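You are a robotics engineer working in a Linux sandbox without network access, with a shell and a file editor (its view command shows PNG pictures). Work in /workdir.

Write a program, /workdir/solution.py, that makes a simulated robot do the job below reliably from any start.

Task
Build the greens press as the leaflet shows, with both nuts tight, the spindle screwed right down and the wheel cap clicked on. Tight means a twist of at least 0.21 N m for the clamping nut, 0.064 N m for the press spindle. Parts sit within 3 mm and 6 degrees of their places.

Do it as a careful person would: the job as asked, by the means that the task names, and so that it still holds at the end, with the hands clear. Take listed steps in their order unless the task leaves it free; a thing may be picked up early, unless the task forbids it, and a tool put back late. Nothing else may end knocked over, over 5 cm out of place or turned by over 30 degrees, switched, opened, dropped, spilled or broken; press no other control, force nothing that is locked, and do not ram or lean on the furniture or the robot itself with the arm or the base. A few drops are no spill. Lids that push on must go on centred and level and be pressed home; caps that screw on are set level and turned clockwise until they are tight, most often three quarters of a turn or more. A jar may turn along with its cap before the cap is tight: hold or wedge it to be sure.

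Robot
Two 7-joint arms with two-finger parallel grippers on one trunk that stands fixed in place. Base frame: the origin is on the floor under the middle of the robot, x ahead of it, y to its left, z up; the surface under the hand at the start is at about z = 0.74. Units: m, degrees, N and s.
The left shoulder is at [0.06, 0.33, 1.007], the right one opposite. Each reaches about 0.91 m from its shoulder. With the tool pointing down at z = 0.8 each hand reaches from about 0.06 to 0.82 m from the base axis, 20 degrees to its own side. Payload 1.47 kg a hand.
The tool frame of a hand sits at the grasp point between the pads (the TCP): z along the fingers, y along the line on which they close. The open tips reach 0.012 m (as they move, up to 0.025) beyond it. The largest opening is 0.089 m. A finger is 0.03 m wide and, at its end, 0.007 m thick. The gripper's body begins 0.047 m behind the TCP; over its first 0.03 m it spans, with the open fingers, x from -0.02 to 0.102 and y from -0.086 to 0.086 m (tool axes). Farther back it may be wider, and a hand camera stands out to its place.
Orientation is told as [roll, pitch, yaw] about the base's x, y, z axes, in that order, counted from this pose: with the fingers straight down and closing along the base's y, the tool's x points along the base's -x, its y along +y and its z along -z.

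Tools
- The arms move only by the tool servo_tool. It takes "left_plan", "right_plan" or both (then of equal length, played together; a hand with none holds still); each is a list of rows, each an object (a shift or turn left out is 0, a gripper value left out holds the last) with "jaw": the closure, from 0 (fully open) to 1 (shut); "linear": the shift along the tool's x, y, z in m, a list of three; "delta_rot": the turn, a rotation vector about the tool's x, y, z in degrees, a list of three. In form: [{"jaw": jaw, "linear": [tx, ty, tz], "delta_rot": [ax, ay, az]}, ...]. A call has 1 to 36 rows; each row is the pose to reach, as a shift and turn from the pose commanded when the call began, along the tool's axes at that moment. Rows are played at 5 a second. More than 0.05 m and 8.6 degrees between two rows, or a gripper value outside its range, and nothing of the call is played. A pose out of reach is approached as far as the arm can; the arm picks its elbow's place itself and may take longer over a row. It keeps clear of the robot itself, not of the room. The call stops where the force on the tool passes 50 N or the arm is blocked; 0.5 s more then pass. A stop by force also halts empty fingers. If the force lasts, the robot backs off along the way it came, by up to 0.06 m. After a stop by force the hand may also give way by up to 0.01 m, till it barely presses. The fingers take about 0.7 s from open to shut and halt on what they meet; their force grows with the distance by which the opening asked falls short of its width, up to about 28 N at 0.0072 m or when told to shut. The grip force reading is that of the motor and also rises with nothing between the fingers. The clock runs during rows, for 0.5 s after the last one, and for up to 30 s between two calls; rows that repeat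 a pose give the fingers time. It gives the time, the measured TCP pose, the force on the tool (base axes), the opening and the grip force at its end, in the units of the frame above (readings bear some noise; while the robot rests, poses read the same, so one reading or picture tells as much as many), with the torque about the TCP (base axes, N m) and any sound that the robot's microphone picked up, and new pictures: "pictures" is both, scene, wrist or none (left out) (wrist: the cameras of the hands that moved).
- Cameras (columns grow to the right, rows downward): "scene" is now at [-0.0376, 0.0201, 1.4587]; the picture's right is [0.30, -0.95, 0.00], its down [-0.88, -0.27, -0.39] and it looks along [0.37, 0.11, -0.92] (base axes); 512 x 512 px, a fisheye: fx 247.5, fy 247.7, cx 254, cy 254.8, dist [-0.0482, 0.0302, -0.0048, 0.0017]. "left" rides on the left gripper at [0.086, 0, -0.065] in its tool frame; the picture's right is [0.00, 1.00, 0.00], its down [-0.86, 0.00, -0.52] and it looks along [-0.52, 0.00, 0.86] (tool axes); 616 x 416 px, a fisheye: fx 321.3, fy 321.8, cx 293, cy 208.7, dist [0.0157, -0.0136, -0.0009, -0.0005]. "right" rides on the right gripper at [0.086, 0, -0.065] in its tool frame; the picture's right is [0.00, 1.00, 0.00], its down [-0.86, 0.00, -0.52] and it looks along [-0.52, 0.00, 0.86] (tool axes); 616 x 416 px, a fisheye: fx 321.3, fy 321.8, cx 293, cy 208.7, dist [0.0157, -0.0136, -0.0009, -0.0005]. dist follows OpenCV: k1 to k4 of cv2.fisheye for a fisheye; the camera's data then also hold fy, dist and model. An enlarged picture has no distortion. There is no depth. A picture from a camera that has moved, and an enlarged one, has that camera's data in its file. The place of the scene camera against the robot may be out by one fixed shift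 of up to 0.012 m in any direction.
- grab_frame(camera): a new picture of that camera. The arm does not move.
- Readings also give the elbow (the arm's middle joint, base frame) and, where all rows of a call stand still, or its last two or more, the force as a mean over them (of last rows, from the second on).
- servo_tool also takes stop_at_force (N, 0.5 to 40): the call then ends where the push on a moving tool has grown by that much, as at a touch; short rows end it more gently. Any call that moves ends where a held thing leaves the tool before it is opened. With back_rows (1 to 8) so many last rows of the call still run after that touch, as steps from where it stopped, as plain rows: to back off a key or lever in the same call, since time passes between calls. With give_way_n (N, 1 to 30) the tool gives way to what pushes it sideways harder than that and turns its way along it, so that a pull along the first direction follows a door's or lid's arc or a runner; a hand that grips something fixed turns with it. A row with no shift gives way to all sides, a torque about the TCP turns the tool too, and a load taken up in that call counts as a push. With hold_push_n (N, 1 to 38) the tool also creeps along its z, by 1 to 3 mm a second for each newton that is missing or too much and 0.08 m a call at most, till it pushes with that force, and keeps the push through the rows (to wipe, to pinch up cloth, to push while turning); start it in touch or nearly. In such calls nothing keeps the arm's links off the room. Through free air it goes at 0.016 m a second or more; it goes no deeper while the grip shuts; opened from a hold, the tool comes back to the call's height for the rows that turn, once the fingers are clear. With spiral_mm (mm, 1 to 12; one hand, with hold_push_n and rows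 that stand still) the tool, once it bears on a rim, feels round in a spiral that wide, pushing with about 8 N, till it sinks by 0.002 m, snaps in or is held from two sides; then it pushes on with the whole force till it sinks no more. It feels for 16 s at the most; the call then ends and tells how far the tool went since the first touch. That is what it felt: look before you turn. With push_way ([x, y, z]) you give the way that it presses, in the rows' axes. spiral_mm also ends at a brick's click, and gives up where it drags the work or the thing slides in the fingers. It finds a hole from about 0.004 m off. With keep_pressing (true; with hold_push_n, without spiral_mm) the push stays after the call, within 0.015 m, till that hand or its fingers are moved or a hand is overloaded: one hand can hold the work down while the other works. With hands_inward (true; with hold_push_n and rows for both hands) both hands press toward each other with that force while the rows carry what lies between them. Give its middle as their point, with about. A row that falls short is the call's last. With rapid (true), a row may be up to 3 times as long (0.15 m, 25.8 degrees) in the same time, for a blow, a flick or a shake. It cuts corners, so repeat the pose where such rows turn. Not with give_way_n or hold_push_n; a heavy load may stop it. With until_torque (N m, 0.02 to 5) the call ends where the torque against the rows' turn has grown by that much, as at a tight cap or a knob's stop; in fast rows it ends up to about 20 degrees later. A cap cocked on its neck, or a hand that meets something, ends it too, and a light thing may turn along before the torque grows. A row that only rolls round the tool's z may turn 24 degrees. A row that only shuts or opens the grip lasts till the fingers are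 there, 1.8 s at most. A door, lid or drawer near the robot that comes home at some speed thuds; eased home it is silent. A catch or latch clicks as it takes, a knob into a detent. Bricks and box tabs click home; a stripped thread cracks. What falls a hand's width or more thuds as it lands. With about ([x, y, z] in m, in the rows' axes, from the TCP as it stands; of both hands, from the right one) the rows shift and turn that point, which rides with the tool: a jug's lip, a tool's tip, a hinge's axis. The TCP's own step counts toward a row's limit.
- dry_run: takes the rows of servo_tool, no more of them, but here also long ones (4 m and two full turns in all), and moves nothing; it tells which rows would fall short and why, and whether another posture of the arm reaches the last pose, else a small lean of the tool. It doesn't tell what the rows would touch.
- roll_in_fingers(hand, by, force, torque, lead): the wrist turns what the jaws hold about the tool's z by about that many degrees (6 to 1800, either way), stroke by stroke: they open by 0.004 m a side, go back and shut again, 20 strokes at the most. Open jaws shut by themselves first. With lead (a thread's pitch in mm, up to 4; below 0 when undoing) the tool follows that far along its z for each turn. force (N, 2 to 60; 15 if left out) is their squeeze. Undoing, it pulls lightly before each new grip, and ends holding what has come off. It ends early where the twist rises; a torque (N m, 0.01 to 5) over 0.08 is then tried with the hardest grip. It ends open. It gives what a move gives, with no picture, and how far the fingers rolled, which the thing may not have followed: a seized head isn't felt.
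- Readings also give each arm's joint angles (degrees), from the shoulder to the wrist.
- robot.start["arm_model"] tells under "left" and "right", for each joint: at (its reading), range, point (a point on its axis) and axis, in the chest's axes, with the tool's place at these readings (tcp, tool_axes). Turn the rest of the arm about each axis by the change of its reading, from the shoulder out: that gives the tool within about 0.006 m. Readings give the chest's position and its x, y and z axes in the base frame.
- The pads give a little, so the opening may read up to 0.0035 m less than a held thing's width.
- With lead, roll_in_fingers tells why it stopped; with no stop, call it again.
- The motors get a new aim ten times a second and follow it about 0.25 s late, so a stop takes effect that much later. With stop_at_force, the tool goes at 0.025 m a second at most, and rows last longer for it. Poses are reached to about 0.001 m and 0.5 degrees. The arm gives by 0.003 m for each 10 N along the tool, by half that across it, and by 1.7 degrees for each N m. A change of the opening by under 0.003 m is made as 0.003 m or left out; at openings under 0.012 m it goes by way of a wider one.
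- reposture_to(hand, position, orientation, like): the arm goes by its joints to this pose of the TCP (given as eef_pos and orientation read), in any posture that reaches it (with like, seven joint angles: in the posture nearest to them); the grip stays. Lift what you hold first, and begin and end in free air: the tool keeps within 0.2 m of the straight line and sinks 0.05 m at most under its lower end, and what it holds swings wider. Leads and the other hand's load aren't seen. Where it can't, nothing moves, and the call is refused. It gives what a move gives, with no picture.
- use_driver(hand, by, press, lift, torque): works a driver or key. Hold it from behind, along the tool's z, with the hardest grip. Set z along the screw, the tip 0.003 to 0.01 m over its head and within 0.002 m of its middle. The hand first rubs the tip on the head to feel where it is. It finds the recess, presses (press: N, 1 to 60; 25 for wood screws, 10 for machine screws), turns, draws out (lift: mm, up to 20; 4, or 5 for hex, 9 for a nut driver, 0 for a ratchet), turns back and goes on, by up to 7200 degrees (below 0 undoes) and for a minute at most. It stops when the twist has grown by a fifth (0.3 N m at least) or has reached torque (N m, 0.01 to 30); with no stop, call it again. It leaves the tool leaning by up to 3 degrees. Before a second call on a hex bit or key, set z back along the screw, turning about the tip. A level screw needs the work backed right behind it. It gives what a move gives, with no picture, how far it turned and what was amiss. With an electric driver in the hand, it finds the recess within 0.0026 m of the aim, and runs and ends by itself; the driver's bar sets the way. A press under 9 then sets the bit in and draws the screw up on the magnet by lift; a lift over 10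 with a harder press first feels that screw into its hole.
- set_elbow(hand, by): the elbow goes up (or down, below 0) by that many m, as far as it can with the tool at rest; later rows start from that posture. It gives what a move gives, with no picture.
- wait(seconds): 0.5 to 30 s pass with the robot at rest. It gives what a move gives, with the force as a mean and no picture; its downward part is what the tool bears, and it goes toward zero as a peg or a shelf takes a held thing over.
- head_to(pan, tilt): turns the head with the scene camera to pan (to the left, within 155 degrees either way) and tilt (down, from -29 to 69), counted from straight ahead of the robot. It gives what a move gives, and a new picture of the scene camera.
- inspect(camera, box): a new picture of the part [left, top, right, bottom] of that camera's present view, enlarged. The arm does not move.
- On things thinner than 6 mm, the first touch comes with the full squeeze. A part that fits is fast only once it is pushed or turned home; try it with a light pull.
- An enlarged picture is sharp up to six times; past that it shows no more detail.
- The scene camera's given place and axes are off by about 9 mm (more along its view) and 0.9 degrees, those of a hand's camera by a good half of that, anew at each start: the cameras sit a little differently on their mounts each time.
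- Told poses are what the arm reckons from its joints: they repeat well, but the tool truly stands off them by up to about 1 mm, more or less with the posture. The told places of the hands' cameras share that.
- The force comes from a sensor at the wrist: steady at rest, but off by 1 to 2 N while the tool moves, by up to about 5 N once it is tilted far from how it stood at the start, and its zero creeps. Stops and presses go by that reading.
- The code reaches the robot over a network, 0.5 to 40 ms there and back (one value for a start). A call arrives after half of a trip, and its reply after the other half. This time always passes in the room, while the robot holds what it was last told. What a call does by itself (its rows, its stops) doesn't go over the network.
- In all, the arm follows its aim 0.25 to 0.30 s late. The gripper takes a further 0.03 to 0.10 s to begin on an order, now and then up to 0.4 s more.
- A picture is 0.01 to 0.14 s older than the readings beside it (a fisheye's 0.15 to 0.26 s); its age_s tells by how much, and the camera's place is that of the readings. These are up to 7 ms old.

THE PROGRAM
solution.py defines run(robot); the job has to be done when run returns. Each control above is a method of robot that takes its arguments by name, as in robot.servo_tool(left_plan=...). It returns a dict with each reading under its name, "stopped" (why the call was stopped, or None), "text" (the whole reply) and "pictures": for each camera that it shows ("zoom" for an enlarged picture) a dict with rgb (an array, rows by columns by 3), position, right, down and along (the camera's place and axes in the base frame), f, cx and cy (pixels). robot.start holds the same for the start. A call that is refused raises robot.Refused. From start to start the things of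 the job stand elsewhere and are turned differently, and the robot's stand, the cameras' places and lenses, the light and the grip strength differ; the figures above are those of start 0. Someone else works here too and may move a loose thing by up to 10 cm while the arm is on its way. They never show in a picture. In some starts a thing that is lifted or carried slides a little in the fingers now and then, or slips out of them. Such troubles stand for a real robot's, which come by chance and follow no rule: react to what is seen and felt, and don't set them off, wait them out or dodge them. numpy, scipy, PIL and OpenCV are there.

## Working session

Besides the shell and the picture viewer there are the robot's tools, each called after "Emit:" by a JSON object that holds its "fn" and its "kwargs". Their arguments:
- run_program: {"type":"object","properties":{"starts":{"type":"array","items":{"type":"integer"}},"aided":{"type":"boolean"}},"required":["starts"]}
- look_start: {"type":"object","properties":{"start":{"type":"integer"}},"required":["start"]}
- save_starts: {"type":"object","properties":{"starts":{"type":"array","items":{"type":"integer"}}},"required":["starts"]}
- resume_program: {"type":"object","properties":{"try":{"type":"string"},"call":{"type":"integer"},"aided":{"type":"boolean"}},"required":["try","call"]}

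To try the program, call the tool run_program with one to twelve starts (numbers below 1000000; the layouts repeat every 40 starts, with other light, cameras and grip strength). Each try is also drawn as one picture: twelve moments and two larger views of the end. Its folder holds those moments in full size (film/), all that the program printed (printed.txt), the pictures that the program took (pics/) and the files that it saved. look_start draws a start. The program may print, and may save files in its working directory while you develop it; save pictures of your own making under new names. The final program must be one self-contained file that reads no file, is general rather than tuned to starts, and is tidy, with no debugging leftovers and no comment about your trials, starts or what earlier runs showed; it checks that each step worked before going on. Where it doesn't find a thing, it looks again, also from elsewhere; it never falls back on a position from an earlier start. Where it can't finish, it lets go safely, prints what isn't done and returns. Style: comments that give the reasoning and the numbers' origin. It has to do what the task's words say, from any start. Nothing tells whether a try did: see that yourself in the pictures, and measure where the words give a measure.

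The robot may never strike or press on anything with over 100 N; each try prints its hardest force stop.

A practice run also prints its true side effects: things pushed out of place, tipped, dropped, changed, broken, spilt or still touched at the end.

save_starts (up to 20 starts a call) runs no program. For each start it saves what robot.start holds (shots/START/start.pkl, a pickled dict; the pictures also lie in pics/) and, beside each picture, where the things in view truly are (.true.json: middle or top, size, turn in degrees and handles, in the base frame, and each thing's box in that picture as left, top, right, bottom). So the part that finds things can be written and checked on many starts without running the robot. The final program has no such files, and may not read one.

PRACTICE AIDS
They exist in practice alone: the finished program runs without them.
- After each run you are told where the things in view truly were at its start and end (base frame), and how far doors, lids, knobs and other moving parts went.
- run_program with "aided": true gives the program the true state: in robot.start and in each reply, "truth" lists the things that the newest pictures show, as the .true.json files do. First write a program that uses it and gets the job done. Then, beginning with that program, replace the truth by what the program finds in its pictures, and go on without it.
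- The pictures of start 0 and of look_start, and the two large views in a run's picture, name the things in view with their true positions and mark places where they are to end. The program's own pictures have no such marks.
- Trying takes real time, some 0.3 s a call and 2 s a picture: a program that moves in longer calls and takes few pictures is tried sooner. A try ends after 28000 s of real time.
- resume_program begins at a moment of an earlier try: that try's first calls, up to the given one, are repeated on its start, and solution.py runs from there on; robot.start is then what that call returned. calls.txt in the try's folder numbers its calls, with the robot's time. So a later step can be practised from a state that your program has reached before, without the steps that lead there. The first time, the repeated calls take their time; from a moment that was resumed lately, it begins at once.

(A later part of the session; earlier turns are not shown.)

```bash
cd /workdir; cat src/p5_arm.py src/p6_plan.py
```

```text
# --------------------------------------------------------------------------
# The arms
# --------------------------------------------------------------------------

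OPEN = 0.089            # the largest opening
FLIP = turn("X", 180)   # from upright axes to those of a tool that points down
UPPER_ARM, FOREARM = 0.298, 0.351       # from the arm model
REACH = 0.92            # from a shoulder to the fingertips
SHORTEST, LONGEST = 0.26, 0.642     # shoulder to wrist: folded and stretched, with a reserve
MOST_ROLL = 110         # of the forearm; beyond that the wrist would rather bend backward, and wind up
MARGIN = 0.02           # kept from everything on the way; the arm cuts corners by half of that
CRUISE = TABLE + 0.16   # an empty hand goes above any loose part, in case one has been moved


class Trouble(Exception):
    """A step went wrong; it may be tried again."""


def hand_pose(position, camera_way, tilt=0.0, roll=0.0):
    """A tool pose, told by the bearing from the fingers to the hand camera.

    A positive tilt swings the fingers toward that bearing, which lifts the camera."""
    return shift(*position) @ turn("ZYX", camera_way, -tilt, roll) @ FLIP


class Arm:
    def __init__(self, robot, side):
        self.robot, self.side = robot, side
        self.sign = 1 if side == "left" else -1
        self.shoulder = np.array([0.06, 0.33 * self.sign, 1.007])
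        self.heard = []                         # the sounds that came with its moves
        self.read(robot.start)
        self.lens = View(robot.start["pictures"][side])
        self.mount = inverse(self.pose) @ self.lens.told
        self.fix = np.eye(4)                    # from the told camera pose to the true one
        self.table_hue = None                   # as this camera sees it
        self.misses = []                        # the poses in which something went wrong
        self.load, self.grip = None, None       # the thing held, and its pose in the tool's frame
        self.held_width = 0.0                   # the opening when it was gripped
        self.grip_support = 0.0                 # how well a picture then matched that pose

    def read(self, reply):
        """Take in the readings of a reply. Returns why the arm stopped early, if it did."""
        roll, pitch, yaw = reply[self.side + "_orientation"]
        self.pose = (shift(*reply[self.side + "_eef_pos"]) @ turn("ZYX", yaw, pitch, roll)
                     @ turn("Y", 180))
        self.width = reply[self.side + "_width"]
        self.force = np.array(reply[self.side + "_contact_force"])
        self.joints = np.array(reply[self.side + "_joint angles"])
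        self.reply = reply
        self.heard += [line for line in reply["text"].splitlines() if line.startswith("heard")]
        return reply["stopped"]

    # ---- reach

    def wrist(self, pose):
        """The wrist's centre: 247 mm behind the TCP and 76 mm inward (from the arm model)."""
        along = pose[:3, 2]
        flange = pose[:3, 3] - 0.247 * along
        inward = -heading(self.outward(flange))
        inward -= along * np.dot(inward, along)
        return flange + 0.076 * inward / (np.linalg.norm(inward) + 1e-9)

    def outward(self, point):
        return bearing(np.asarray(point) - self.shoulder)

    def stretch(self, pose):
        return float(np.linalg.norm(self.wrist(pose) - self.shoulder))

    def in_reach(self, pose):
        """The pose, with the fingers swung outward by a few degrees if the arm is too short otherwise."""
        axis = heading(self.outward(pose[:3, 3]) - 90)
        leaned = (frame(pose[:3, 3], (small(np.r_[0, 0, 0, axis * angle]) @ pose)[:3, :3]) for angle in range(10))
        return next((pose for pose in leaned if self.stretch(pose) < LONGEST), pose)

    def wrist_joints(self, pose):
        """How far the forearm rolls, the wrist bends and the hand twists, with the elbow up."""
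        span = self.wrist(pose) - self.shoulder
        stretch = np.linalg.norm(span)
        # The forearm's axis dips under the line from shoulder to wrist.
        dip = 0.22 + np.arccos(min(1, (stretch ** 2 + FOREARM ** 2 - UPPER_ARM ** 2) / (2 * stretch * FOREARM)))
        forearm = turn("ZY", bearing(span), np.degrees(dip - np.arcsin(span[2] / stretch)))[:3, :3]
        ahead, aside, up = pose[:3, 2] @ forearm
        bend = np.degrees(np.arccos(ahead))
        if bend < 15:       # an almost straight wrist does without the roll, as the elbow gives way
            return 0, bend, abs(bearing(forearm[:, 2] @ pose[:3, :3]))
        return abs(bearing((-up, aside))), bend, abs(bearing(forearm[:, 0] @ pose[:3, :3]))

    def strain(self, pose):
        """How awkward a pose is, from about 0 (easy) to 3; infinite if it is out of reach."""
        stretch = self.stretch(pose)
        if not SHORTEST < stretch < LONGEST:
            return np.inf
        roll, bend, twist = self.wrist_joints(pose)
        if roll > MOST_ROLL or twist > 150:     # the joints end at 175 degrees, and the elbow may stand aside
            return np.inf
        return (twist / 150) ** 2 + max(0, stretch - 0.59) / 0.04 + max(0, 20 - bend) / 40

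    def cost(self, pose):
        """The strain, plus a penalty for a hand that doesn't point down."""
        _, tilt, roll = np.abs(self.angles(pose))
        return np.inf if max(tilt, roll) > 75 else self.strain(pose) + tilt / 70 + roll / 30

    def failures(self, pose):
        """How often things went wrong within 15 mm and 30 degrees of this pose, at any height."""
        return sum(apart(pose, miss) < 15 * MM and np.abs(pose - miss)[:3, :3].max() < 0.5 for miss in self.misses)

    def failed(self, pose, what):
        """The trouble to raise; next time another way is preferred."""
        self.misses.append(pose)
        return Trouble(what)

    def bulk(self):
        """The hand as it is now, in the terms that `balls` takes."""
        return (self.width,) if self.load is None else (self.width, self.load.shape, self.grip)

    def balls(self, pose, opening, shape=None, grip=None):
        """Balls that fill the hand, the forearm and the load, in the base frame."""
        wrist = self.wrist(pose)
        parts = [carry_balls(pose, hand_balls(opening)),
                 [(*wrist + (self.shoulder - wrist) * share, 0.06) for share in (0, 0.15, 0.3, 0.45)]]
        if shape is not None:
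            parts.append(np.c_[carry(pose @ grip, shape.body), np.zeros(len(shape.body))])
        return np.vstack(parts)

    # ---- paths

    def angles(self, pose):
        """Camera bearing, tilt and roll. The last joint is at mid range with the
        camera pointing outward, so the bearing is counted from there."""
        axes, middle = pose @ FLIP, self.outward(pose[:3, 3])
        tilt, roll = np.degrees([np.arcsin(np.clip(axes[2, 0], -1, 1)), np.arctan2(axes[2, 1], axes[2, 2])])
        return np.array([middle + wrap(bearing(axes[:3, 0]) - middle), tilt, roll])

    def line(self, start, end, step=0.03):
        """Rows from one pose to another; a row may be 50 mm and 8.6 degrees long."""
        a, b = self.angles(start), self.angles(end)
        count = int(max(1, np.ceil(np.linalg.norm(end[:3, 3] - start[:3, 3]) / step),
                        np.ceil(np.abs(b - a).sum() / 7)))
        return [hand_pose(start[:3, 3] + (end[:3, 3] - start[:3, 3]) * i / count,
                          *(a + (b - a) * i / count)) for i in range(1, count + 1)]

    def raised(self, pose, things, margin, *hand):
        """The pose lifted until the hand (opening, load, grip) is clear of everything."""
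        balls, lift = self.balls(pose, *hand), 0.0
        while (gap := clearance(balls + (0, 0, lift, 0), things)) < margin:
            lift += max(margin - gap, 4 * MM)
        return shift(z=lift) @ pose

    def route(self, goal, things, *hand):
        """Rows that lead to the goal over whatever is in the way, or None.

        Far out the arm can neither rise nor turn much, so it may draw in first. And a tilted
        hand may have to point down while it turns, or the forearm would roll over."""
        def drawn_in(pose, limit, most):
            excess = np.linalg.norm((pose[:3, 3] - self.shoulder)[:2]) - limit
            way, *slopes = self.angles(pose)
            return hand_pose(pose[:3, 3] - max(0, excess) * heading(self.outward(pose[:3, 3])),
                             way, *np.clip(slopes, -most, most))

        for limit, most in product((1.0, 0.66, 0.58, 0.5, 0.42), (90, 10)):
            stops = [self.pose, drawn_in(self.pose, limit, most), drawn_in(goal, limit, most), goal]
            path = [self.pose] + [pose for a, b in zip(stops, stops[1:]) if not np.allclose(a, b)
                                 for pose in self.line(a, b)]
            gone = np.r_[0, np.cumsum([apart(a, b) for a, b in zip(path, path[1:])])]
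            left, first, last = gone[-1] - gone, self.pose[2, 3], goal[2, 3]
            if len(hand) > 1:       # a load goes low, so that it comes to no harm if it falls
                level = np.max([first - gone, last - left, np.full(len(path), min(first, last))], axis=0)
            else:
                level = np.maximum(np.linspace(first, last, len(path)),
                                   np.minimum(np.minimum(first + gone, last + left), CRUISE))
            path = [shift(z=z - pose[2, 3]) @ pose for z, pose in zip(level, path)]
            lifts = np.array([self.raised(pose, things, MARGIN, *hand)[2, 3] for pose in path]) - level
            # Be up one row before each obstacle, and don't dive between two of them.
            needs = maximum_filter1d(np.where(lifts > 0, level + lifts, 0), 3)
            level = np.maximum(level, np.minimum(np.maximum.accumulate(needs),
                                                 np.maximum.accumulate(needs[::-1])[::-1]))
            path = [self.pose] + [shift(z=z - pose[2, 3]) @ pose for z, pose in zip(level, path)] + [goal]
            rows = [pose for a, b in zip(path, path[1:]) if not np.allclose(a, b, atol=1e-5)
                    for pose in self.line(a, b, 0.04)]
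            if all(self.stretch(pose) < LONGEST + 4 * MM
                   and (most < 90 or self.wrist_joints(pose)[0] < MOST_ROLL + 5) for pose in rows):
                return rows + [goal]
        return None

    # ---- moving

    def play(self, poses, opening=None, **options):
        """Run through these poses. Returns why the arm stopped early, if it did.

        Rows are counted from the measured pose, so that no error is carried along."""
        while poses:
            steps = []
            for pose in poses[:36]:     # a call takes 36 rows, and turns of under half a circle
                steps.append(as_step(inverse(self.pose) @ pose))
                if np.linalg.norm(steps[-1][3:]) > 150:
                    break
            rows = [{"linear": s[:3].tolist(), "delta_rot": s[3:].tolist()} for s in steps]
            if opening is not None:
                rows[0]["jaw"] = float(np.clip(1 - opening / OPEN, 0, 1))
            if stopped := self.read(self.robot.servo_tool(**{self.side + "_plan": rows}, **options)):
                return stopped
            last, poses = poses[len(rows) - 1], poses[len(rows):]
            miss = np.abs(as_step(inverse(last) @ self.pose))
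            if poses and (miss[:3].max() > 5 * MM or miss[3:].sum() > 1.5):
                return "the arm fell short"
        return None

    def move(self, target, step=0.03, **options):
        rows = self.line(self.pose, target, step)
        return self.play(rows + rows[-1:], **options)

    def set_jaws(self, opening):
        self.play([self.pose], opening)

    def push(self, force, **options):
        """Press straight down with this force."""
        return self.play([self.pose] * 5, hold_push_n=force, push_way=(-self.pose[2, :3]).tolist(), **options)

    def holds(self, pinch):
        """Whether the opening fits this grip; the pads give by up to 3.5 mm."""
        return max(pinch.width - 4.5 * MM, 0.5 * MM) < self.width < pinch.width + pinch.play + 4 * MM

    def lost_load(self):
        return self.width < self.held_width - 3 * MM

    def travel(self, goal, things, opening=None):
        """Go to a pose in free air, over whatever stands between."""
        hand = (max(self.width, opening or 0), *self.bulk()[1:])
        rows = self.route(goal, [thing for thing in things if thing is not self.load], *hand)
        if rows is None:
            raise self.failed(goal, f"the {self.side} hand finds no way")
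        stopped = self.play(rows, opening)
        if not stopped and np.linalg.norm(self.pose[:3, 3] - goal[:3, 3]) > 2 * MM:
            stopped = self.move(goal)
        if self.load is not None and self.lost_load():
            raise Trouble(f"the {self.load.shape.name} has slipped out")
        if stopped or np.linalg.norm(self.pose[:3, 3] - goal[:3, 3]) > 5 * MM:
            raise self.failed(goal, f"the {self.side} hand didn't arrive: {stopped}")
        # The elbow drifts sideways as the hand turns, and in the end a shoulder joint would run out.
        if abs(self.joints[2]) > 40:
            self.read(self.robot.set_elbow(hand=self.side, by=0.2))

    def twisted(self):
        """Whether the shoulder has flipped over, which leaves its joints close to their ends."""
        return abs(self.joints[2]) > 80

    def untwist(self):
        """Go to the same pose with the elbow up and the shoulder's joints near their middles."""
        self.read(self.robot.reposture_to(
            hand=self.side, position=self.reply[self.side + "_eef_pos"],
            orientation=self.reply[self.side + "_orientation"], like=[0, 25, 0, 85, 0, 80, 0]))

    def unwind(self):
        """Roll the last joint to the middle of its range; a pure roll may take 24 degrees a row."""
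        angle = self.joints[6] * self.sign
        count = int(abs(angle) / 20) + 1
        self.play([self.pose @ turn("Z", angle * (i + 1) / count) for i in range(count)])

    # ---- seeing

    def view(self, picture):
        return View(picture, self.fix, carry_balls(self.pose, hand_balls(self.width)))

    def settle(self):
        """A picture is a quarter of a second old, and then the arm was still up to 1 mm short."""
        self.read(self.robot.wait(seconds=0.5))

    def picture(self):
        self.settle()
        return self.view(self.robot.grab_frame(camera=self.side)["pictures"][self.side])

    def close_up(self, points, margin):
        """A picture of these points and a margin round them, enlarged as far as they fit into it."""
        self.lens.pose = self.pose @ self.mount @ self.fix
        pixels = self.lens.pixels(points)
        size = np.array(self.lens.rgb.shape[1::-1])
        low, high = np.clip(pixels.min(0), 0, size), np.clip(pixels.max(0), 0, size)
        # A sixfold enlargement is the most that adds detail.
        half = max((high - low).max() / 2 + margin * self.lens.scale(points.mean(0)), size[0] / 12)
        if half > 0.45 * size[1]:
            return self.picture()
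        middle = np.clip((low + high) / 2, half, size - half)
        box = [int(v) for v in np.r_[middle - half, middle + half]]
        self.settle()
        return self.view(self.robot.inspect(camera=self.side, box=box)["pictures"]["zoom"])


# --------------------------------------------------------------------------
# Choosing how to hold a part
# --------------------------------------------------------------------------

PAD = 15 * MM           # half the width of a finger
SLANTS = (0, 10, 20, 30, 40, 50, -15, -30)      # of the fingers against a part that stays upright
SLANTS_TO_FIT = (0, 10, 20, 30, -15, -30)       # a steep hand is surer when it has to push
ANY_SLANT = range(-120, 121, 10)


class Grasp:
    """One way for an arm to hold a part. `hold` is the tool's pose in the part's frame."""

    def __init__(self, arm, thing, pinch, spin, slant, roomy):
        self.arm, self.thing, self.pinch, self.spin, self.roomy = arm, thing, pinch, spin, roomy
        self.opening = pinch.width + pinch.play + (16 if roomy else 8) * MM
        # Slanted pads reach down only with a corner, so a low part is taken near that corner.
        tool, tip = hand_pose((0, 0, 0), 0, slant), tip_length(pinch.width)
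        aside = -np.clip(slant / 30, -1, 1) * max(0, PAD - 1.2 * pinch.bite) * (abs(slant) < 55)
        contact = carry(tool, (aside, 0, tip - pinch.bite))
        lowest = carry(tool, [(-PAD, 0, tip), (PAD, 0, tip)])[:, 2].min()
        self.hold = (turn("Z", spin) @ pinch.base
                     @ shift(pinch.at[0] - contact[0], pinch.at[1], pinch.low - lowest) @ tool)
        self.pose = thing.pose @ self.hold
        self.clear = None

    def cost(self):
        lopsided, shallow = abs(self.pinch.at[0]) / 0.05, max(0, 1 - self.pinch.bite / 0.008)
        return (self.arm.cost(self.pose) + self.arm.failures(self.pose)
                + lopsided + shallow + (0 if self.roomy else 0.5))

    def fits(self, things):
        """Whether the hand has room here, open and shut, and can rise from here with the part."""
        if self.clear is None:
            wide, shut = (self.arm.balls(self.pose, width) for width in (self.opening, self.pinch.width))
            both = np.vstack([wide, shut])
            both[both[:, 3] > 20 * MM, 3] += (10 if self.roomy else 0) * MM     # all but the fingers
            self.clear = (clearance(wide, [self.thing]) > 0.5 * MM
                          and all(clearance(both + (0, 0, rise, 0), things) > 0.5 * MM
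                                  for rise in (0, 0.02, 0.04, 0.07, 0.1))
                          and np.isfinite(self.arm.strain(self.arm.raised(
                              self.pose, things, MARGIN, self.pinch.width, self.thing.shape, inverse(self.hold)))))
        return self.clear


def plan_move(part, goal, arms, things, slants):
    """The easiest pair of grasps (pick, place) that takes a part to the goal pose, or None."""
    shape, there = part.shape, Thing(part.shape, goal)
    things = [thing for thing in things if thing is not part]
    upright = lean(part.pose) < 20 and lean(goal) < 20
    pairs = []
    pinches = shape.pinches[:1] if upright and shape in (SPINDLE, SLEEVE) else shape.pinches
    for arm, pinch, roomy in product(arms, pinches, (True, False)):
        for slant in (0,) if lean(pinch.base) else slants if upright else ANY_SLANT:
            picks, places = ([(cost, grasp) for spin in pinch.spins if np.isfinite(
                cost := (grasp := Grasp(arm, thing, pinch, spin, slant, roomy)).cost())]
                for thing in (part, there))
            # The part's symmetry lets it be put down turned by any multiple of its period.
            period = max(1, shape.period)
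            pairs += [(a + b, pick, place) for (a, pick), (b, place) in product(picks, places)
                      if (pick.spin - place.spin) % period == 0]
    pairs.sort(key=lambda pair: pair[0])
    return next(((pick, place) for _, pick, place in pairs if pick.fits(things) and place.fits(things)), None)


def plan_transfer(part, spots, arms, things):
    """The grasp that takes a part to one of these spots, and the pose in which it ends; or None."""
    for spot in spots:
        if moves := plan_move(part, spot, arms, things, SLANTS):
            return moves[0], moves[1].pose @ inverse(moves[0].hold)
    # What can't be stood up from where it lies is laid down nearer, pointing a better way.
    for spot in spots:
        options = []
        for rest, yaw in product((*part.shape.rests, *part.shape.falls), range(0, 360, 45)):
            between = Thing(part.shape, spot @ turn("Z", yaw) @ rest)
            if (20 < lean(rest) < 160 and between.gap(things) > 0.01
                    and (then := plan_move(between, spot, arms, things, SLANTS))
                    and (first := plan_move(part, between.pose, arms, things, SLANTS))):
                options.append(first + then)
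        if options:
            pick, place, *_ = min(options, key=lambda grasps: sum(grasp.cost() for grasp in grasps))
            return pick, place.pose @ inverse(pick.hold)
    return None


def way_back(shape):
    """The shift by which the fingers draw back from a part that is to fall over."""
    return shift(z=-0.04 - 1.4 * shape.radius)


def any_pinches(part):
    """Grips for a part that none of its own can get at: across any bit of it, from any side."""
    points = sorted(part.points()[:12], key=lambda point: np.linalg.norm(point - part.middle()))[:4]
    floor = part.foot()[2] + 1.5 * MM
    return [Pinch(8, 0, 5, every=360, play=play,
                  base=inverse(part.pose) @ standing(x, y, max(z - 8 * MM, floor), way))
            for (x, y, z), way, play in product(points, range(0, 360, 20), (20, 45))]


def plan_tumble(part, pinches, spots, arms, things):
    """The grasp that turns an overturned part furthest toward upright, and where to let it go; or None.

    So close to the table the hand can turn by little more than a right angle. That is enough:
    let go a few mm up, the part drops onto its side or its foot, whichever is nearer.
    A slender part wouldn't stay up, so it is only laid down elsewhere."""
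    shape, options = part.shape, []
    wanted = lean(shape.rests[0] if shape is SPINDLE else part.pose if shape is SLEEVE else np.eye(4))
    tilts = np.arange(-35, 76, 10)
    tools = np.array([hand_pose((0, 0, 0), 0, tilt) for tilt in tilts])
    for arm, pinch, slant, roomy in product(arms, pinches, range(-30, 71, 10), (True, False)):
        balls = hand_balls(pinch.width)
        lowest = (tools[:, 2, :3] @ balls[:, :3].T - balls[:, 3]).min(axis=1)
        for spin in pinch.spins:
            pick = Grasp(arm, part, pinch, spin, slant, roomy)
            if np.isfinite(cost := pick.cost()):
                # For each tilt of the hand: how the part leans, and how far it is from the table.
                up = (tools @ inverse(pick.hold))[:, 2]
                leans = np.degrees(np.arccos(np.clip(up[:, 2], -1, 1)))
                drops = np.maximum(0, (up[:, :3] @ shape.body.T).min(axis=1) + up[:, 3] - lowest + 2 * MM)
                costs = np.maximum(10, np.abs(leans - wanted)) / 15 + drops / (4 * MM) + np.abs(tilts - 20) / 70
                options += [(cost + costs[i], pick, tools[i], drops[i]) for i in np.argsort(costs)[:3]]
    for _, pick, tool, drop in sorted(options, key=lambda option: option[0]):
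        if pick.fits(things):
            arm, foot = pick.arm, Thing(shape, tool @ inverse(pick.hold)).foot()
            poses = [spot @ standing(0, 0, drop, way) @ shift(*-foot) @ tool
                     for spot in spots for way in range(0, 360, 20)]
            for pose in sorted(poses, key=lambda pose: arm.cost(pose) + arm.failures(pose)):
                end = Thing(shape, pose @ inverse(pick.hold))
                if all(np.isfinite(arm.cost(stop)) and clearance(arm.balls(stop, pick.opening), things) > 0
                       for stop in (pose, pose @ way_back(shape))) and end.gap(things) > 0.01:
                    return pick, end.pose
    return None
```

```bash
cd /workdir; cat src/p7_cell.py
```

```text
# --------------------------------------------------------------------------
# The workplace: finding parts, picking them up and putting them down
# --------------------------------------------------------------------------

# What to look for and how many. Things of a rare colour or a large size come first,
# so that they can't be mistaken for the later ones.
KIT = {BEAM: 2, WHEEL: 1, STAND: 1, DISH: 1, PLATE: 1, CUP: 1, TRIVET: 1, LEAFLET: 1,
       SLEEVE: 2, BLOCK: 1, BUSH: 1, NUT: 2, WASHER: 2, CAP: 1, SPINDLE: 1, SPACER: 2}
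# From these places, a third of a metre up, the hand cameras see all that the hands reach.
LOOKOUTS = {"right": [(0.72, -0.22), (0.42, -0.2)],
            "left": [(0.42, 0.55), (0.7, 0.55), (0.69, 0.18), (0.44, 0.18)]}
# Where a camera is checked from: height, bearing and distance aside. Turning the hand shows up an
# error in the camera's place, going aside one in its roll, and coming closer one in its aim.
FAR = [(0.23, -110, -0.07), (0.23, 0, 0), (0.23, 110, 0.07)]        # high enough to clear the rods
NEAR = [(0.055, -110, 0), (0.11, 0, -0.07), (0.055, 0, 0), (0.11, 0, 0.07), (0.055, 110, 0)]
SEEN = 0.45         # the share of its edges that a thing must show to count as being there
GLIMPSED = 0.3      # the same for a part that has just been felt to be there
TOUCH = 5           # N: well above the force reading's noise, well below what the pads hold


class Workplace:
    def __init__(self, robot):
        self.robot = robot
        self.arms = [Arm(robot, "right"), Arm(robot, "left")]
        self.things = []        # everything known to be on the table
        self.loose = []         # those of them that are still to be fitted
        self.strays = set()     # the kinds of part that have gone missing
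        self.survey, self.rounds = None, 0

    # ---- taking turns

    def park(self, arm):
        """Move a hand up and out to its own side, clear of the table and the other arm.

        Drawn in further, the upper arm would stand upright, from where the shoulder may flip over."""
        home = hand_pose((0.56, 0.6 * arm.sign, 1.04), 28 * arm.sign)
        if apart(arm.pose, home) > 0.02:
            arm.travel(home, self.things, OPEN)
        if arm.twisted():
            arm.untwist()

    def go(self, arm, pose, opening=None):
        for other in self.arms:
            if other is not arm or (arm.twisted() and arm.load is None):
                self.park(other)
        arm.travel(pose, self.things, opening)

    def others(self, part):
        return [thing for thing in self.things if thing is not part]

    # ---- looking over the table

    def look_round(self, arm):
        """Pictures of the arm's side of the table; each round sees it from a new angle."""
        swing = (0, 1, -1)[self.rounds % 3]
        views = []
        for x, y in LOOKOUTS[arm.side]:
            self.go(arm, hand_pose((x - 0.02 * abs(swing), y + 0.05 * swing, 1.08), -20 * swing, 24), OPEN)
            views.append(arm.picture())
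        arm.table_hue = np.median([view.table_hue() for view in views], axis=0)
        return views

    def calibrate(self, arm, thing, stations, span):
        """Correct the hand camera's pose by views of a flat part. Returns whether it worked."""
        views, middle = [], thing.pose[:3, 3]
        for height, way, aside in stations:
            way += arm.outward(middle)
            pose = hand_pose(middle + aside * heading(way + 90) + (0, 0, height), way)
            self.go(arm, arm.raised(pose, self.things, MARGIN, OPEN))
            views.append(arm.close_up(thing.points(), 2 * span + 2 * MM))
            views[-1].hidden_by = self.others(thing)
        fix, pose, agreed = calibrate(views, thing, span)
        if agreed:
            arm.fix, thing.pose = arm.fix @ fix, pose
        return agreed

    def take_stock(self):
        """Calibrate the cameras and find everything."""
        views, marks = [], {}
        for arm in self.arms:
            arm.unwind()
        for arm in self.arms:
            while arm not in marks:
                own = self.look_round(arm)
                survey = Survey(own)
                # A hand that points down reaches 0.65 m with ease.
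                area = survey.within([arm.shoulder], 0.65)
                flat = (thing for shape in (WHEEL, BEAM, TRIVET)
                        for score, thing in survey.detect(shape, [], area) if score > 0.35)
                mark = next((thing for thing in flat if self.calibrate(arm, thing, FAR, 12 * MM)), None)
                if mark is not None:
                    marks[arm] = mark
                elif self.rounds < 3:
                    self.rounds += 1
                else:
                    raise Trouble(f"the {arm.side} camera finds no part to check itself on")
            for view in own:
                view.correct(arm.fix)
            views += own
        self.list_kit(views)
        # Now that the obstacles are known, the cameras can be checked from close by.
        for arm, mark in reversed(marks.items()):
            flat = sorted((thing for thing in self.loose if thing.shape in (WHEEL, BEAM)),
                          key=lambda thing: apart(thing.pose, mark.pose))
            any(self.calibrate(arm, thing, NEAR, 2 * MM) for thing in flat
                if np.linalg.norm((thing.middle() - arm.shoulder)[:2]) < 0.68)

    def missing(self, shape):
        return KIT[shape] - sum(thing.shape.name == shape.name for thing in self.things)

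    def list_kit(self, views=(), hints=None):
        """Find all that is missing. A faint match counts only after looks from more angles."""
        views = list(views)
        for looks, least in enumerate((0.3, 0.22, 0.15)):
            if looks or not views:
                self.rounds += 1
                views += [view for arm in self.arms for view in self.look_round(arm)]
            self.survey = Survey(views)
            for shape in filter(self.missing, KIT):
                if shape in self.strays:
                    self.hunt(shape, (hints or {}).get(shape, ()))
                else:
                    for _ in range(self.missing(shape)):
                        self.pick_out(shape, least)
            if not any(self.missing(shape) for shape in KIT if shape not in (LEAFLET, BLOCK)):
                return

    def detect(self, shape, *stray):
        stands = [thing.middle() for thing in self.things if thing.shape is STAND]
        # The leaflet matters only if it stands by the press, anything else if it is in reach.
        area = (self.survey.within(stands, 0.4) if shape is LEAFLET and stands
                else self.survey.within([arm.shoulder for arm in self.arms], REACH))
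        known = [thing for thing in self.things if not (shape is SLEEVE and thing.shape is PEG)]
        return self.survey.detect(shape, known, area, *stray)

    def pick_out(self, shape, least):
        """Add the likeliest thing of this shape to the known ones, if it scores at least this."""
        for score, thing in self.detect(shape)[:1]:
            # Of mere obstacles, rather one too many. Many things in a room are grey like the spindle.
            if score > {LEAFLET: 0.15, BLOCK: 0.15, SPINDLE: 1.6 * least}.get(shape, least):
                self.add(thing)

    def hunt(self, shape, hints):
        """Follow the best leads to a stray part; only a close look tells which is true."""
        for _, thing in self.detect(shape, True, hints)[:5]:
            if self.missing(shape) and self.examine(thing):
                self.add(thing)

    def add(self, thing):
        self.things.append(thing)
        if thing.shape.pinches:
            self.loose.append(thing)
        on_rack = lean(thing.pose) < 5 and abs(thing.pose[2, 3] - TABLE - 8 * MM) < 4 * MM
        if thing.shape is SLEEVE and on_rack and not any(
                other.shape is STAND and apart(thing.pose, other.pose) < 0.14 for other in self.things):
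            self.things.append(Thing(PEG, standing(*thing.pose[:2, 3])))

    def forget(self, thing):
        self.things, self.loose = self.others(thing), [part for part in self.loose if part is not thing]

    def find(self, shape, hints=()):
        """The loose things of this shape. If one is missing, the table is looked over again."""
        if self.missing(shape):
            for part in self.loose:     # whatever moved it may have moved others as well
                self.forget(part)
            if shape.pinches:
                self.strays.add(shape)
            self.list_kit(hints={shape: hints})
        known = [thing for thing in (self.loose if shape.pinches else self.things) if thing.shape is shape]
        if not known:
            raise Trouble(f"the {shape.name} is nowhere to be seen")
        return known

    # ---- looking closely

    def measure(self, views, thing, span, turns=0):
        """The pose of a thing that rests where it is thought to, give or take `span`, and its support."""
        for view in views:
            view.hidden_by = self.others(thing)
        # The two edges of a thin wall are easily mixed up, so a poor match is sought anew
        # from a little nearer and farther.
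        results = []
        for dz in (0, 2 * MM, -2 * MM):
            guess = search(views, thing.shape, shift(z=dz) @ thing.pose, span, thing.likely_turns(turns))
            results.append(fit(views, thing.shape, guess, [0.003, 0.003, 0.001, 0, 0, 3 if turns else 0]))
            if results[-1][1] > 0.75:
                break
        pose, support = max(results, key=lambda result: result[1])
        # One picture tells the distance poorly, so go along the line of sight to the known height.
        seen = carry(pose, views[0].edges(thing.shape, pose)[0] if support else [(0, 0, 0)])
        ray = seen.mean(0) - views[0].pose[:3, 3] if len(seen) else np.array([0, 0, -1])
        return shift(*ray * (thing.pose[2, 3] - pose[2, 3]) / ray[2]) @ pose, support

    def examine(self, part):
        """Look at a part's place from two sides and find out how it lies. Returns whether it is there."""
        middle = part.middle()

        def vantage(arm, way):
            poses = [hand_pose(middle, arm.outward(middle) + way, tilt) for tilt in (0, 15, 30, 45)]
            poses = [pose @ shift(z=max(0.1, CRUISE - middle[2]) / pose[2, 2]) for pose in poses]
            return min((arm.raised(pose, self.things, MARGIN, OPEN) for pose in poses), key=arm.cost)

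        plans = {arm: [vantage(arm, way) for way in (-50, 50)] for arm in self.arms}
        arm, views = min(plans, key=lambda arm: sum(map(arm.cost, plans[arm]))), []
        for pose in plans[arm]:
            if np.isfinite(arm.cost(pose)):
                self.go(arm, pose, OPEN)
                views.append(arm.close_up(middle[None], 0.03 + max(part.shape.radius, part.shape.height / 2)))
                views[-1].hidden_by = self.others(part)
        pose = identify(views, part.shape, part.foot(), arm.table_hue) if views else None
        if pose is None or any(Thing(part.shape, pose).overlaps(other, 0.35) for other in self.others(part)):
            return False
        part.pose = pose
        return True

    def relocate(self, part):
        if not self.examine(part):
            self.forget(part)
            raise Trouble(f"the {part.shape.name} is gone from its place")

    def hover(self, arm, pose, part):
        """Above a grasp: the open hand is clear of everything and its tips are over the part."""
        top = carry(part.pose, part.shape.body)[:, 2].max()
        tips = carry(pose, [(x, 0, tip_length(OPEN)) for x in (-PAD, PAD)])[:, 2].min()
        pose = shift(z=max(0, top + MARGIN - tips)) @ pose
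        return arm.in_reach(arm.raised(pose, self.things, MARGIN, OPEN))

    def sight(self, grasp):
        """Go above a part and measure it. Returns whether it lies as the grasp expects."""
        arm, part = grasp.arm, grasp.thing
        expected, above = part.pose, self.hover(arm, grasp.pose, part)
        self.go(arm, above, OPEN)
        pose, support = self.measure([arm.close_up(part.points(), 15 * MM)], part, 10 * MM, 8)
        if support > SEEN:
            part.pose = pose
        else:
            self.relocate(part)
        as_expected = np.abs(part.points() - carry(expected, part.shape.body)).max() < 8 * MM
        if as_expected and support <= SEEN:
            self.go(arm, above, OPEN)
        return as_expected

    def feel_load(self, arm, view):
        """Check how the part lies in the fingers. Returns whether it has slid."""
        part = arm.load
        part.pose = arm.pose @ arm.grip
        pose, support = self.measure([view], part, 3 * MM, 1)
        if apart(pose, part.pose) < 0.8 * MM and support > arm.grip_support - 0.2:
            return False
        # Between the pads it can only sink, swing about the line on which they close, and droop.
        pads = frame(carry(arm.pose, (0, 0, 0.015))) @ turn("Z", bearing(arm.pose[:3, 1]) - 90)
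        pose, support = max((fit([view], part.shape, shift(z=-drop * MM) @ part.pose,
                                 [0.0003, 0.0002, 0.004, 1, 6, 0], 4 * MM, pads) for drop in (0, 4, 8)),
                            key=lambda result: result[1])
        if support > SEEN:
            part.pose, arm.grip, arm.grip_support = pose, inverse(arm.pose) @ pose, support
        return True

    # ---- handling

    def take(self, grasp):
        """Come down on a part from above, shut the fingers on it and lift it clear."""
        arm, part = grasp.arm, grasp.thing
        target = part.pose @ grasp.hold
        above = frame(np.r_[target[:2, 3], arm.pose[2, 3]], target[:3, :3])
        arm.set_jaws(grasp.opening)
        arm.play(arm.line(arm.pose, above) + arm.line(above, target, 5 * MM) + [target], stop_at_force=TOUCH)
        if arm.pose[2, 3] - target[2, 3] < 2 * MM:
            arm.set_jaws(0)
        if not arm.holds(grasp.pinch) or arm.width > grasp.opening - 3 * MM:
            raise arm.failed(target, f"the fingers didn't get hold of the {part.shape.name}")
        # The pads have centred the part between them; while it still rests, its height is sure.
        grip = inverse(arm.pose) @ part.pose
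        grip[1, 3] = inverse(grasp.hold)[1, 3]
        part.pose = arm.pose @ grip
        pose, support = self.measure([arm.close_up(part.points(), 6 * MM)], part, 3 * MM, 2)
        arm.load, arm.held_width, arm.grip_support = part, arm.width, support
        # A bowl that is held by its wall is seen too much from the side to be measured well.
        arm.grip = inverse(arm.pose) @ pose if support > SEEN and part.shape not in (DISH, CUP) else grip
        stopped = arm.move(arm.raised(arm.pose, self.others(part), MARGIN, *arm.bulk()), 0.015)
        if stopped or arm.lost_load():
            raise Trouble(f"the {part.shape.name} didn't come along: {stopped}")

    def aim_at(self, arm, seat, mate):
        """Carry the load above its seat and line it up, by one picture of both it and its mate.

        Returns the seat as that picture shows it."""
        part = arm.load
        self.go(arm, arm.raised(seat @ inverse(arm.grip), self.others(part), MARGIN, *arm.bulk()))
        part.pose = arm.pose @ arm.grip
        view = arm.close_up(np.vstack([part.points(), carry(seat, part.shape.body)]), 12 * MM)
        self.feel_load(arm, view)
        if mate is not None:
            pose, support = self.measure([view], mate, 3 * MM)
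            if support > SEEN:
                seat = pose @ inverse(mate.pose) @ seat
        arm.move(shift(z=part.pose[2, 3] - seat[2, 3]) @ seat @ inverse(arm.grip))
        return seat

    def lower(self, arm, seat):
        """Lower the load to its seat; where it catches on a rim, feel for the way in."""
        part, goal, free = arm.load, seat @ inverse(arm.grip), arm.force
        # A wide part touches early, since it hangs up to two degrees askew.
        slack = 2 * MM + part.shape.radius / 28
        for force in [TOUCH] + [2 * TOUCH] * 5:     # a part on a rod rubs a little
            before = arm.pose[2, 3]
            arm.move(shift(z=-MM) @ goal, 3 * MM, stop_at_force=force)
            if before - arm.pose[2, 3] < 1.5 * MM and arm.pose[2, 3] - goal[2, 3] > slack:
                # A tight fit takes a firm push; the pads hold 25 N.
                push, spiral = (25, 2) if part.shape in (BUSH, CAP) else (8, 4)
                arm.push(push, spiral_mm=spiral)
            if arm.lost_load():
                raise Trouble(f"the {part.shape.name} left the fingers")
            if arm.pose[2, 3] - goal[2, 3] < slack:
                return
            # The arm gives by 0.15 mm a newton across the tool; going that way ends the rubbing.
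            goal[:2, 3] = arm.pose[:2, 3]
            arm.move(shift(*(arm.force - free)[:2] * 0.15 * MM) @ arm.pose)
        raise arm.failed(goal, f"the {part.shape.name} sticks {(arm.pose - goal)[2, 3] / MM:.0f} mm above its seat")

    def let_go(self, arm, seat, opening, least=GLIMPSED):
        """Open the fingers, rise, and measure where the part has come to rest."""
        part, arm.load = arm.load, None
        part.pose = frame(np.r_[(arm.pose @ arm.grip)[:2, 3], seat[2, 3]], seat[:3, :3])
        arm.set_jaws(opening)
        arm.move(self.hover(arm, arm.pose, part), 0.015)
        arm.set_jaws(OPEN)
        pose, support = self.measure([arm.close_up(part.points(), 10 * MM)], part, 4 * MM, 4)
        if support > least:
            part.pose = pose
        else:
            self.relocate(part)

    def set_down(self, arm, spot, opening, tumble=False):
        """Put the load on the bare table and let go at the first touch; more pushing would tip it."""
        part, goal = arm.load, spot @ inverse(arm.grip)
        self.go(arm, arm.raised(goal, self.others(part), MARGIN, *arm.bulk()))
        arm.move(shift(z=-4 * MM) @ goal, 2 * MM, stop_at_force=TOUCH)
        if arm.lost_load():
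            raise Trouble(f"the {part.shape.name} left the fingers")
        if not tumble:
            return self.let_go(arm, spot, opening, SEEN)
        part.pose, arm.load = shift(z=TABLE - Thing(part.shape, spot).foot()[2]) @ spot, None
        arm.set_jaws(opening)
        arm.move(shift(z=3 * MM) @ arm.pose @ way_back(part.shape), 5 * MM)
        arm.move(arm.raised(arm.pose, self.things, MARGIN, OPEN), 0.015)
        self.relocate(part)

    def put_on(self, arm, seat, opening, mate, drop):
        """Put the load on its seat, or let it go `drop` above."""
        part = arm.load
        seat = self.aim_at(arm, seat, mate)
        self.lower(arm, shift(z=drop) @ seat)
        if drop:
            # A long part swings between the pads before the wrist feels that one end has caught.
            self.feel_load(arm, arm.close_up(carry(arm.pose @ arm.grip, part.shape.body), 0))
            if lean(part.pose) > 2:
                raise Trouble(f"the {part.shape.name} has caught at one end")
        self.let_go(arm, seat, opening)

    def recover(self):
        """After a mishap, get both hands empty and up in the clear."""
        for arm in self.arms:
            if arm.load is not None and arm.lost_load():
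                self.forget(arm.load)
                arm.load = None
            if arm.load is not None:
                arm.move(arm.raised(arm.pose, self.others(arm.load), MARGIN, *arm.bulk()), 0.01)
                self.put_aside(arm)
            else:
                arm.set_jaws(min(OPEN, arm.width + 8 * MM))
                arm.move(arm.raised(shift(z=0.01) @ arm.pose, self.things, MARGIN, OPEN), 0.015)

    def put_aside(self, arm):
        """Set the load down on a free place of the table, with the grip that the hand has on it."""
        part, others, opening = arm.load, self.others(arm.load), arm.width + 10 * MM
        for spot, rest in product(self.spare_places(part), (np.eye(4), *part.shape.rests)):
            seats = [spot @ turn("Z", yaw) @ rest for yaw in range(0, 360, 30)]
            seat = min(seats, key=lambda seat: arm.cost(seat @ inverse(arm.grip)))
            pose = seat @ inverse(arm.grip)
            if (np.isfinite(arm.cost(pose)) and not arm.failures(pose) and Thing(part.shape, seat).gap(others) > 0.01
                    and clearance(arm.balls(pose, opening), others) > 0):
                return self.set_down(arm, seat, opening)
        raise Trouble(f"there is no room to put the {part.shape.name} down")

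    def spare_places(self, part):
        """Free places on the table for this part, those first that are nearest to both shoulders."""
        survey = self.survey
        room = np.minimum(survey.room(self.others(part)), survey.inland - 0.02)
        far = np.max([np.linalg.norm(survey.grid - arm.shoulder[:2], axis=2) for arm in self.arms], axis=0)
        cost = np.where(room > part.shape.radius + 0.015, np.abs(far - 0.58) - 1.5 * room, np.inf)
        for _ in range(6):
            cell = np.unravel_index(cost.argmin(), cost.shape)
            if np.isfinite(cost[cell]):
                yield standing(*survey.grid[cell])
                cost[np.linalg.norm(survey.grid - survey.grid[cell], axis=2) < 0.07] = np.inf

    def bring_closer(self, part, seat, arm):
        """Make one move after which the arm can better take the part to its seat.

        What the arm can't take as it lies is stood upright where it can."""
        shape, others = part.shape, self.others(part)
        spots = [spot for spot in self.spare_places(part)
                 if plan_move(Thing(shape, spot), seat, [arm], others, SLANTS_TO_FIT)]
        overturned = shape.rescues and lean(part.pose) > 20
        plan = None if overturned else plan_transfer(part, spots, self.arms, others)
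        tumble = plan is None
        for pinches in (shape.rescues, any_pinches(part)):
            plan = plan or plan_tumble(part, pinches, spots, self.arms, others)
        if plan is None:
            self.forget(part)       # it, or something next to it, may have been seen wrongly
            raise Trouble(f"no hand can take the {shape.name} to its place")
        pick, end = plan
        if self.sight(pick):
            self.take(pick)
            self.set_down(pick.arm, end, pick.opening, tumble)
```

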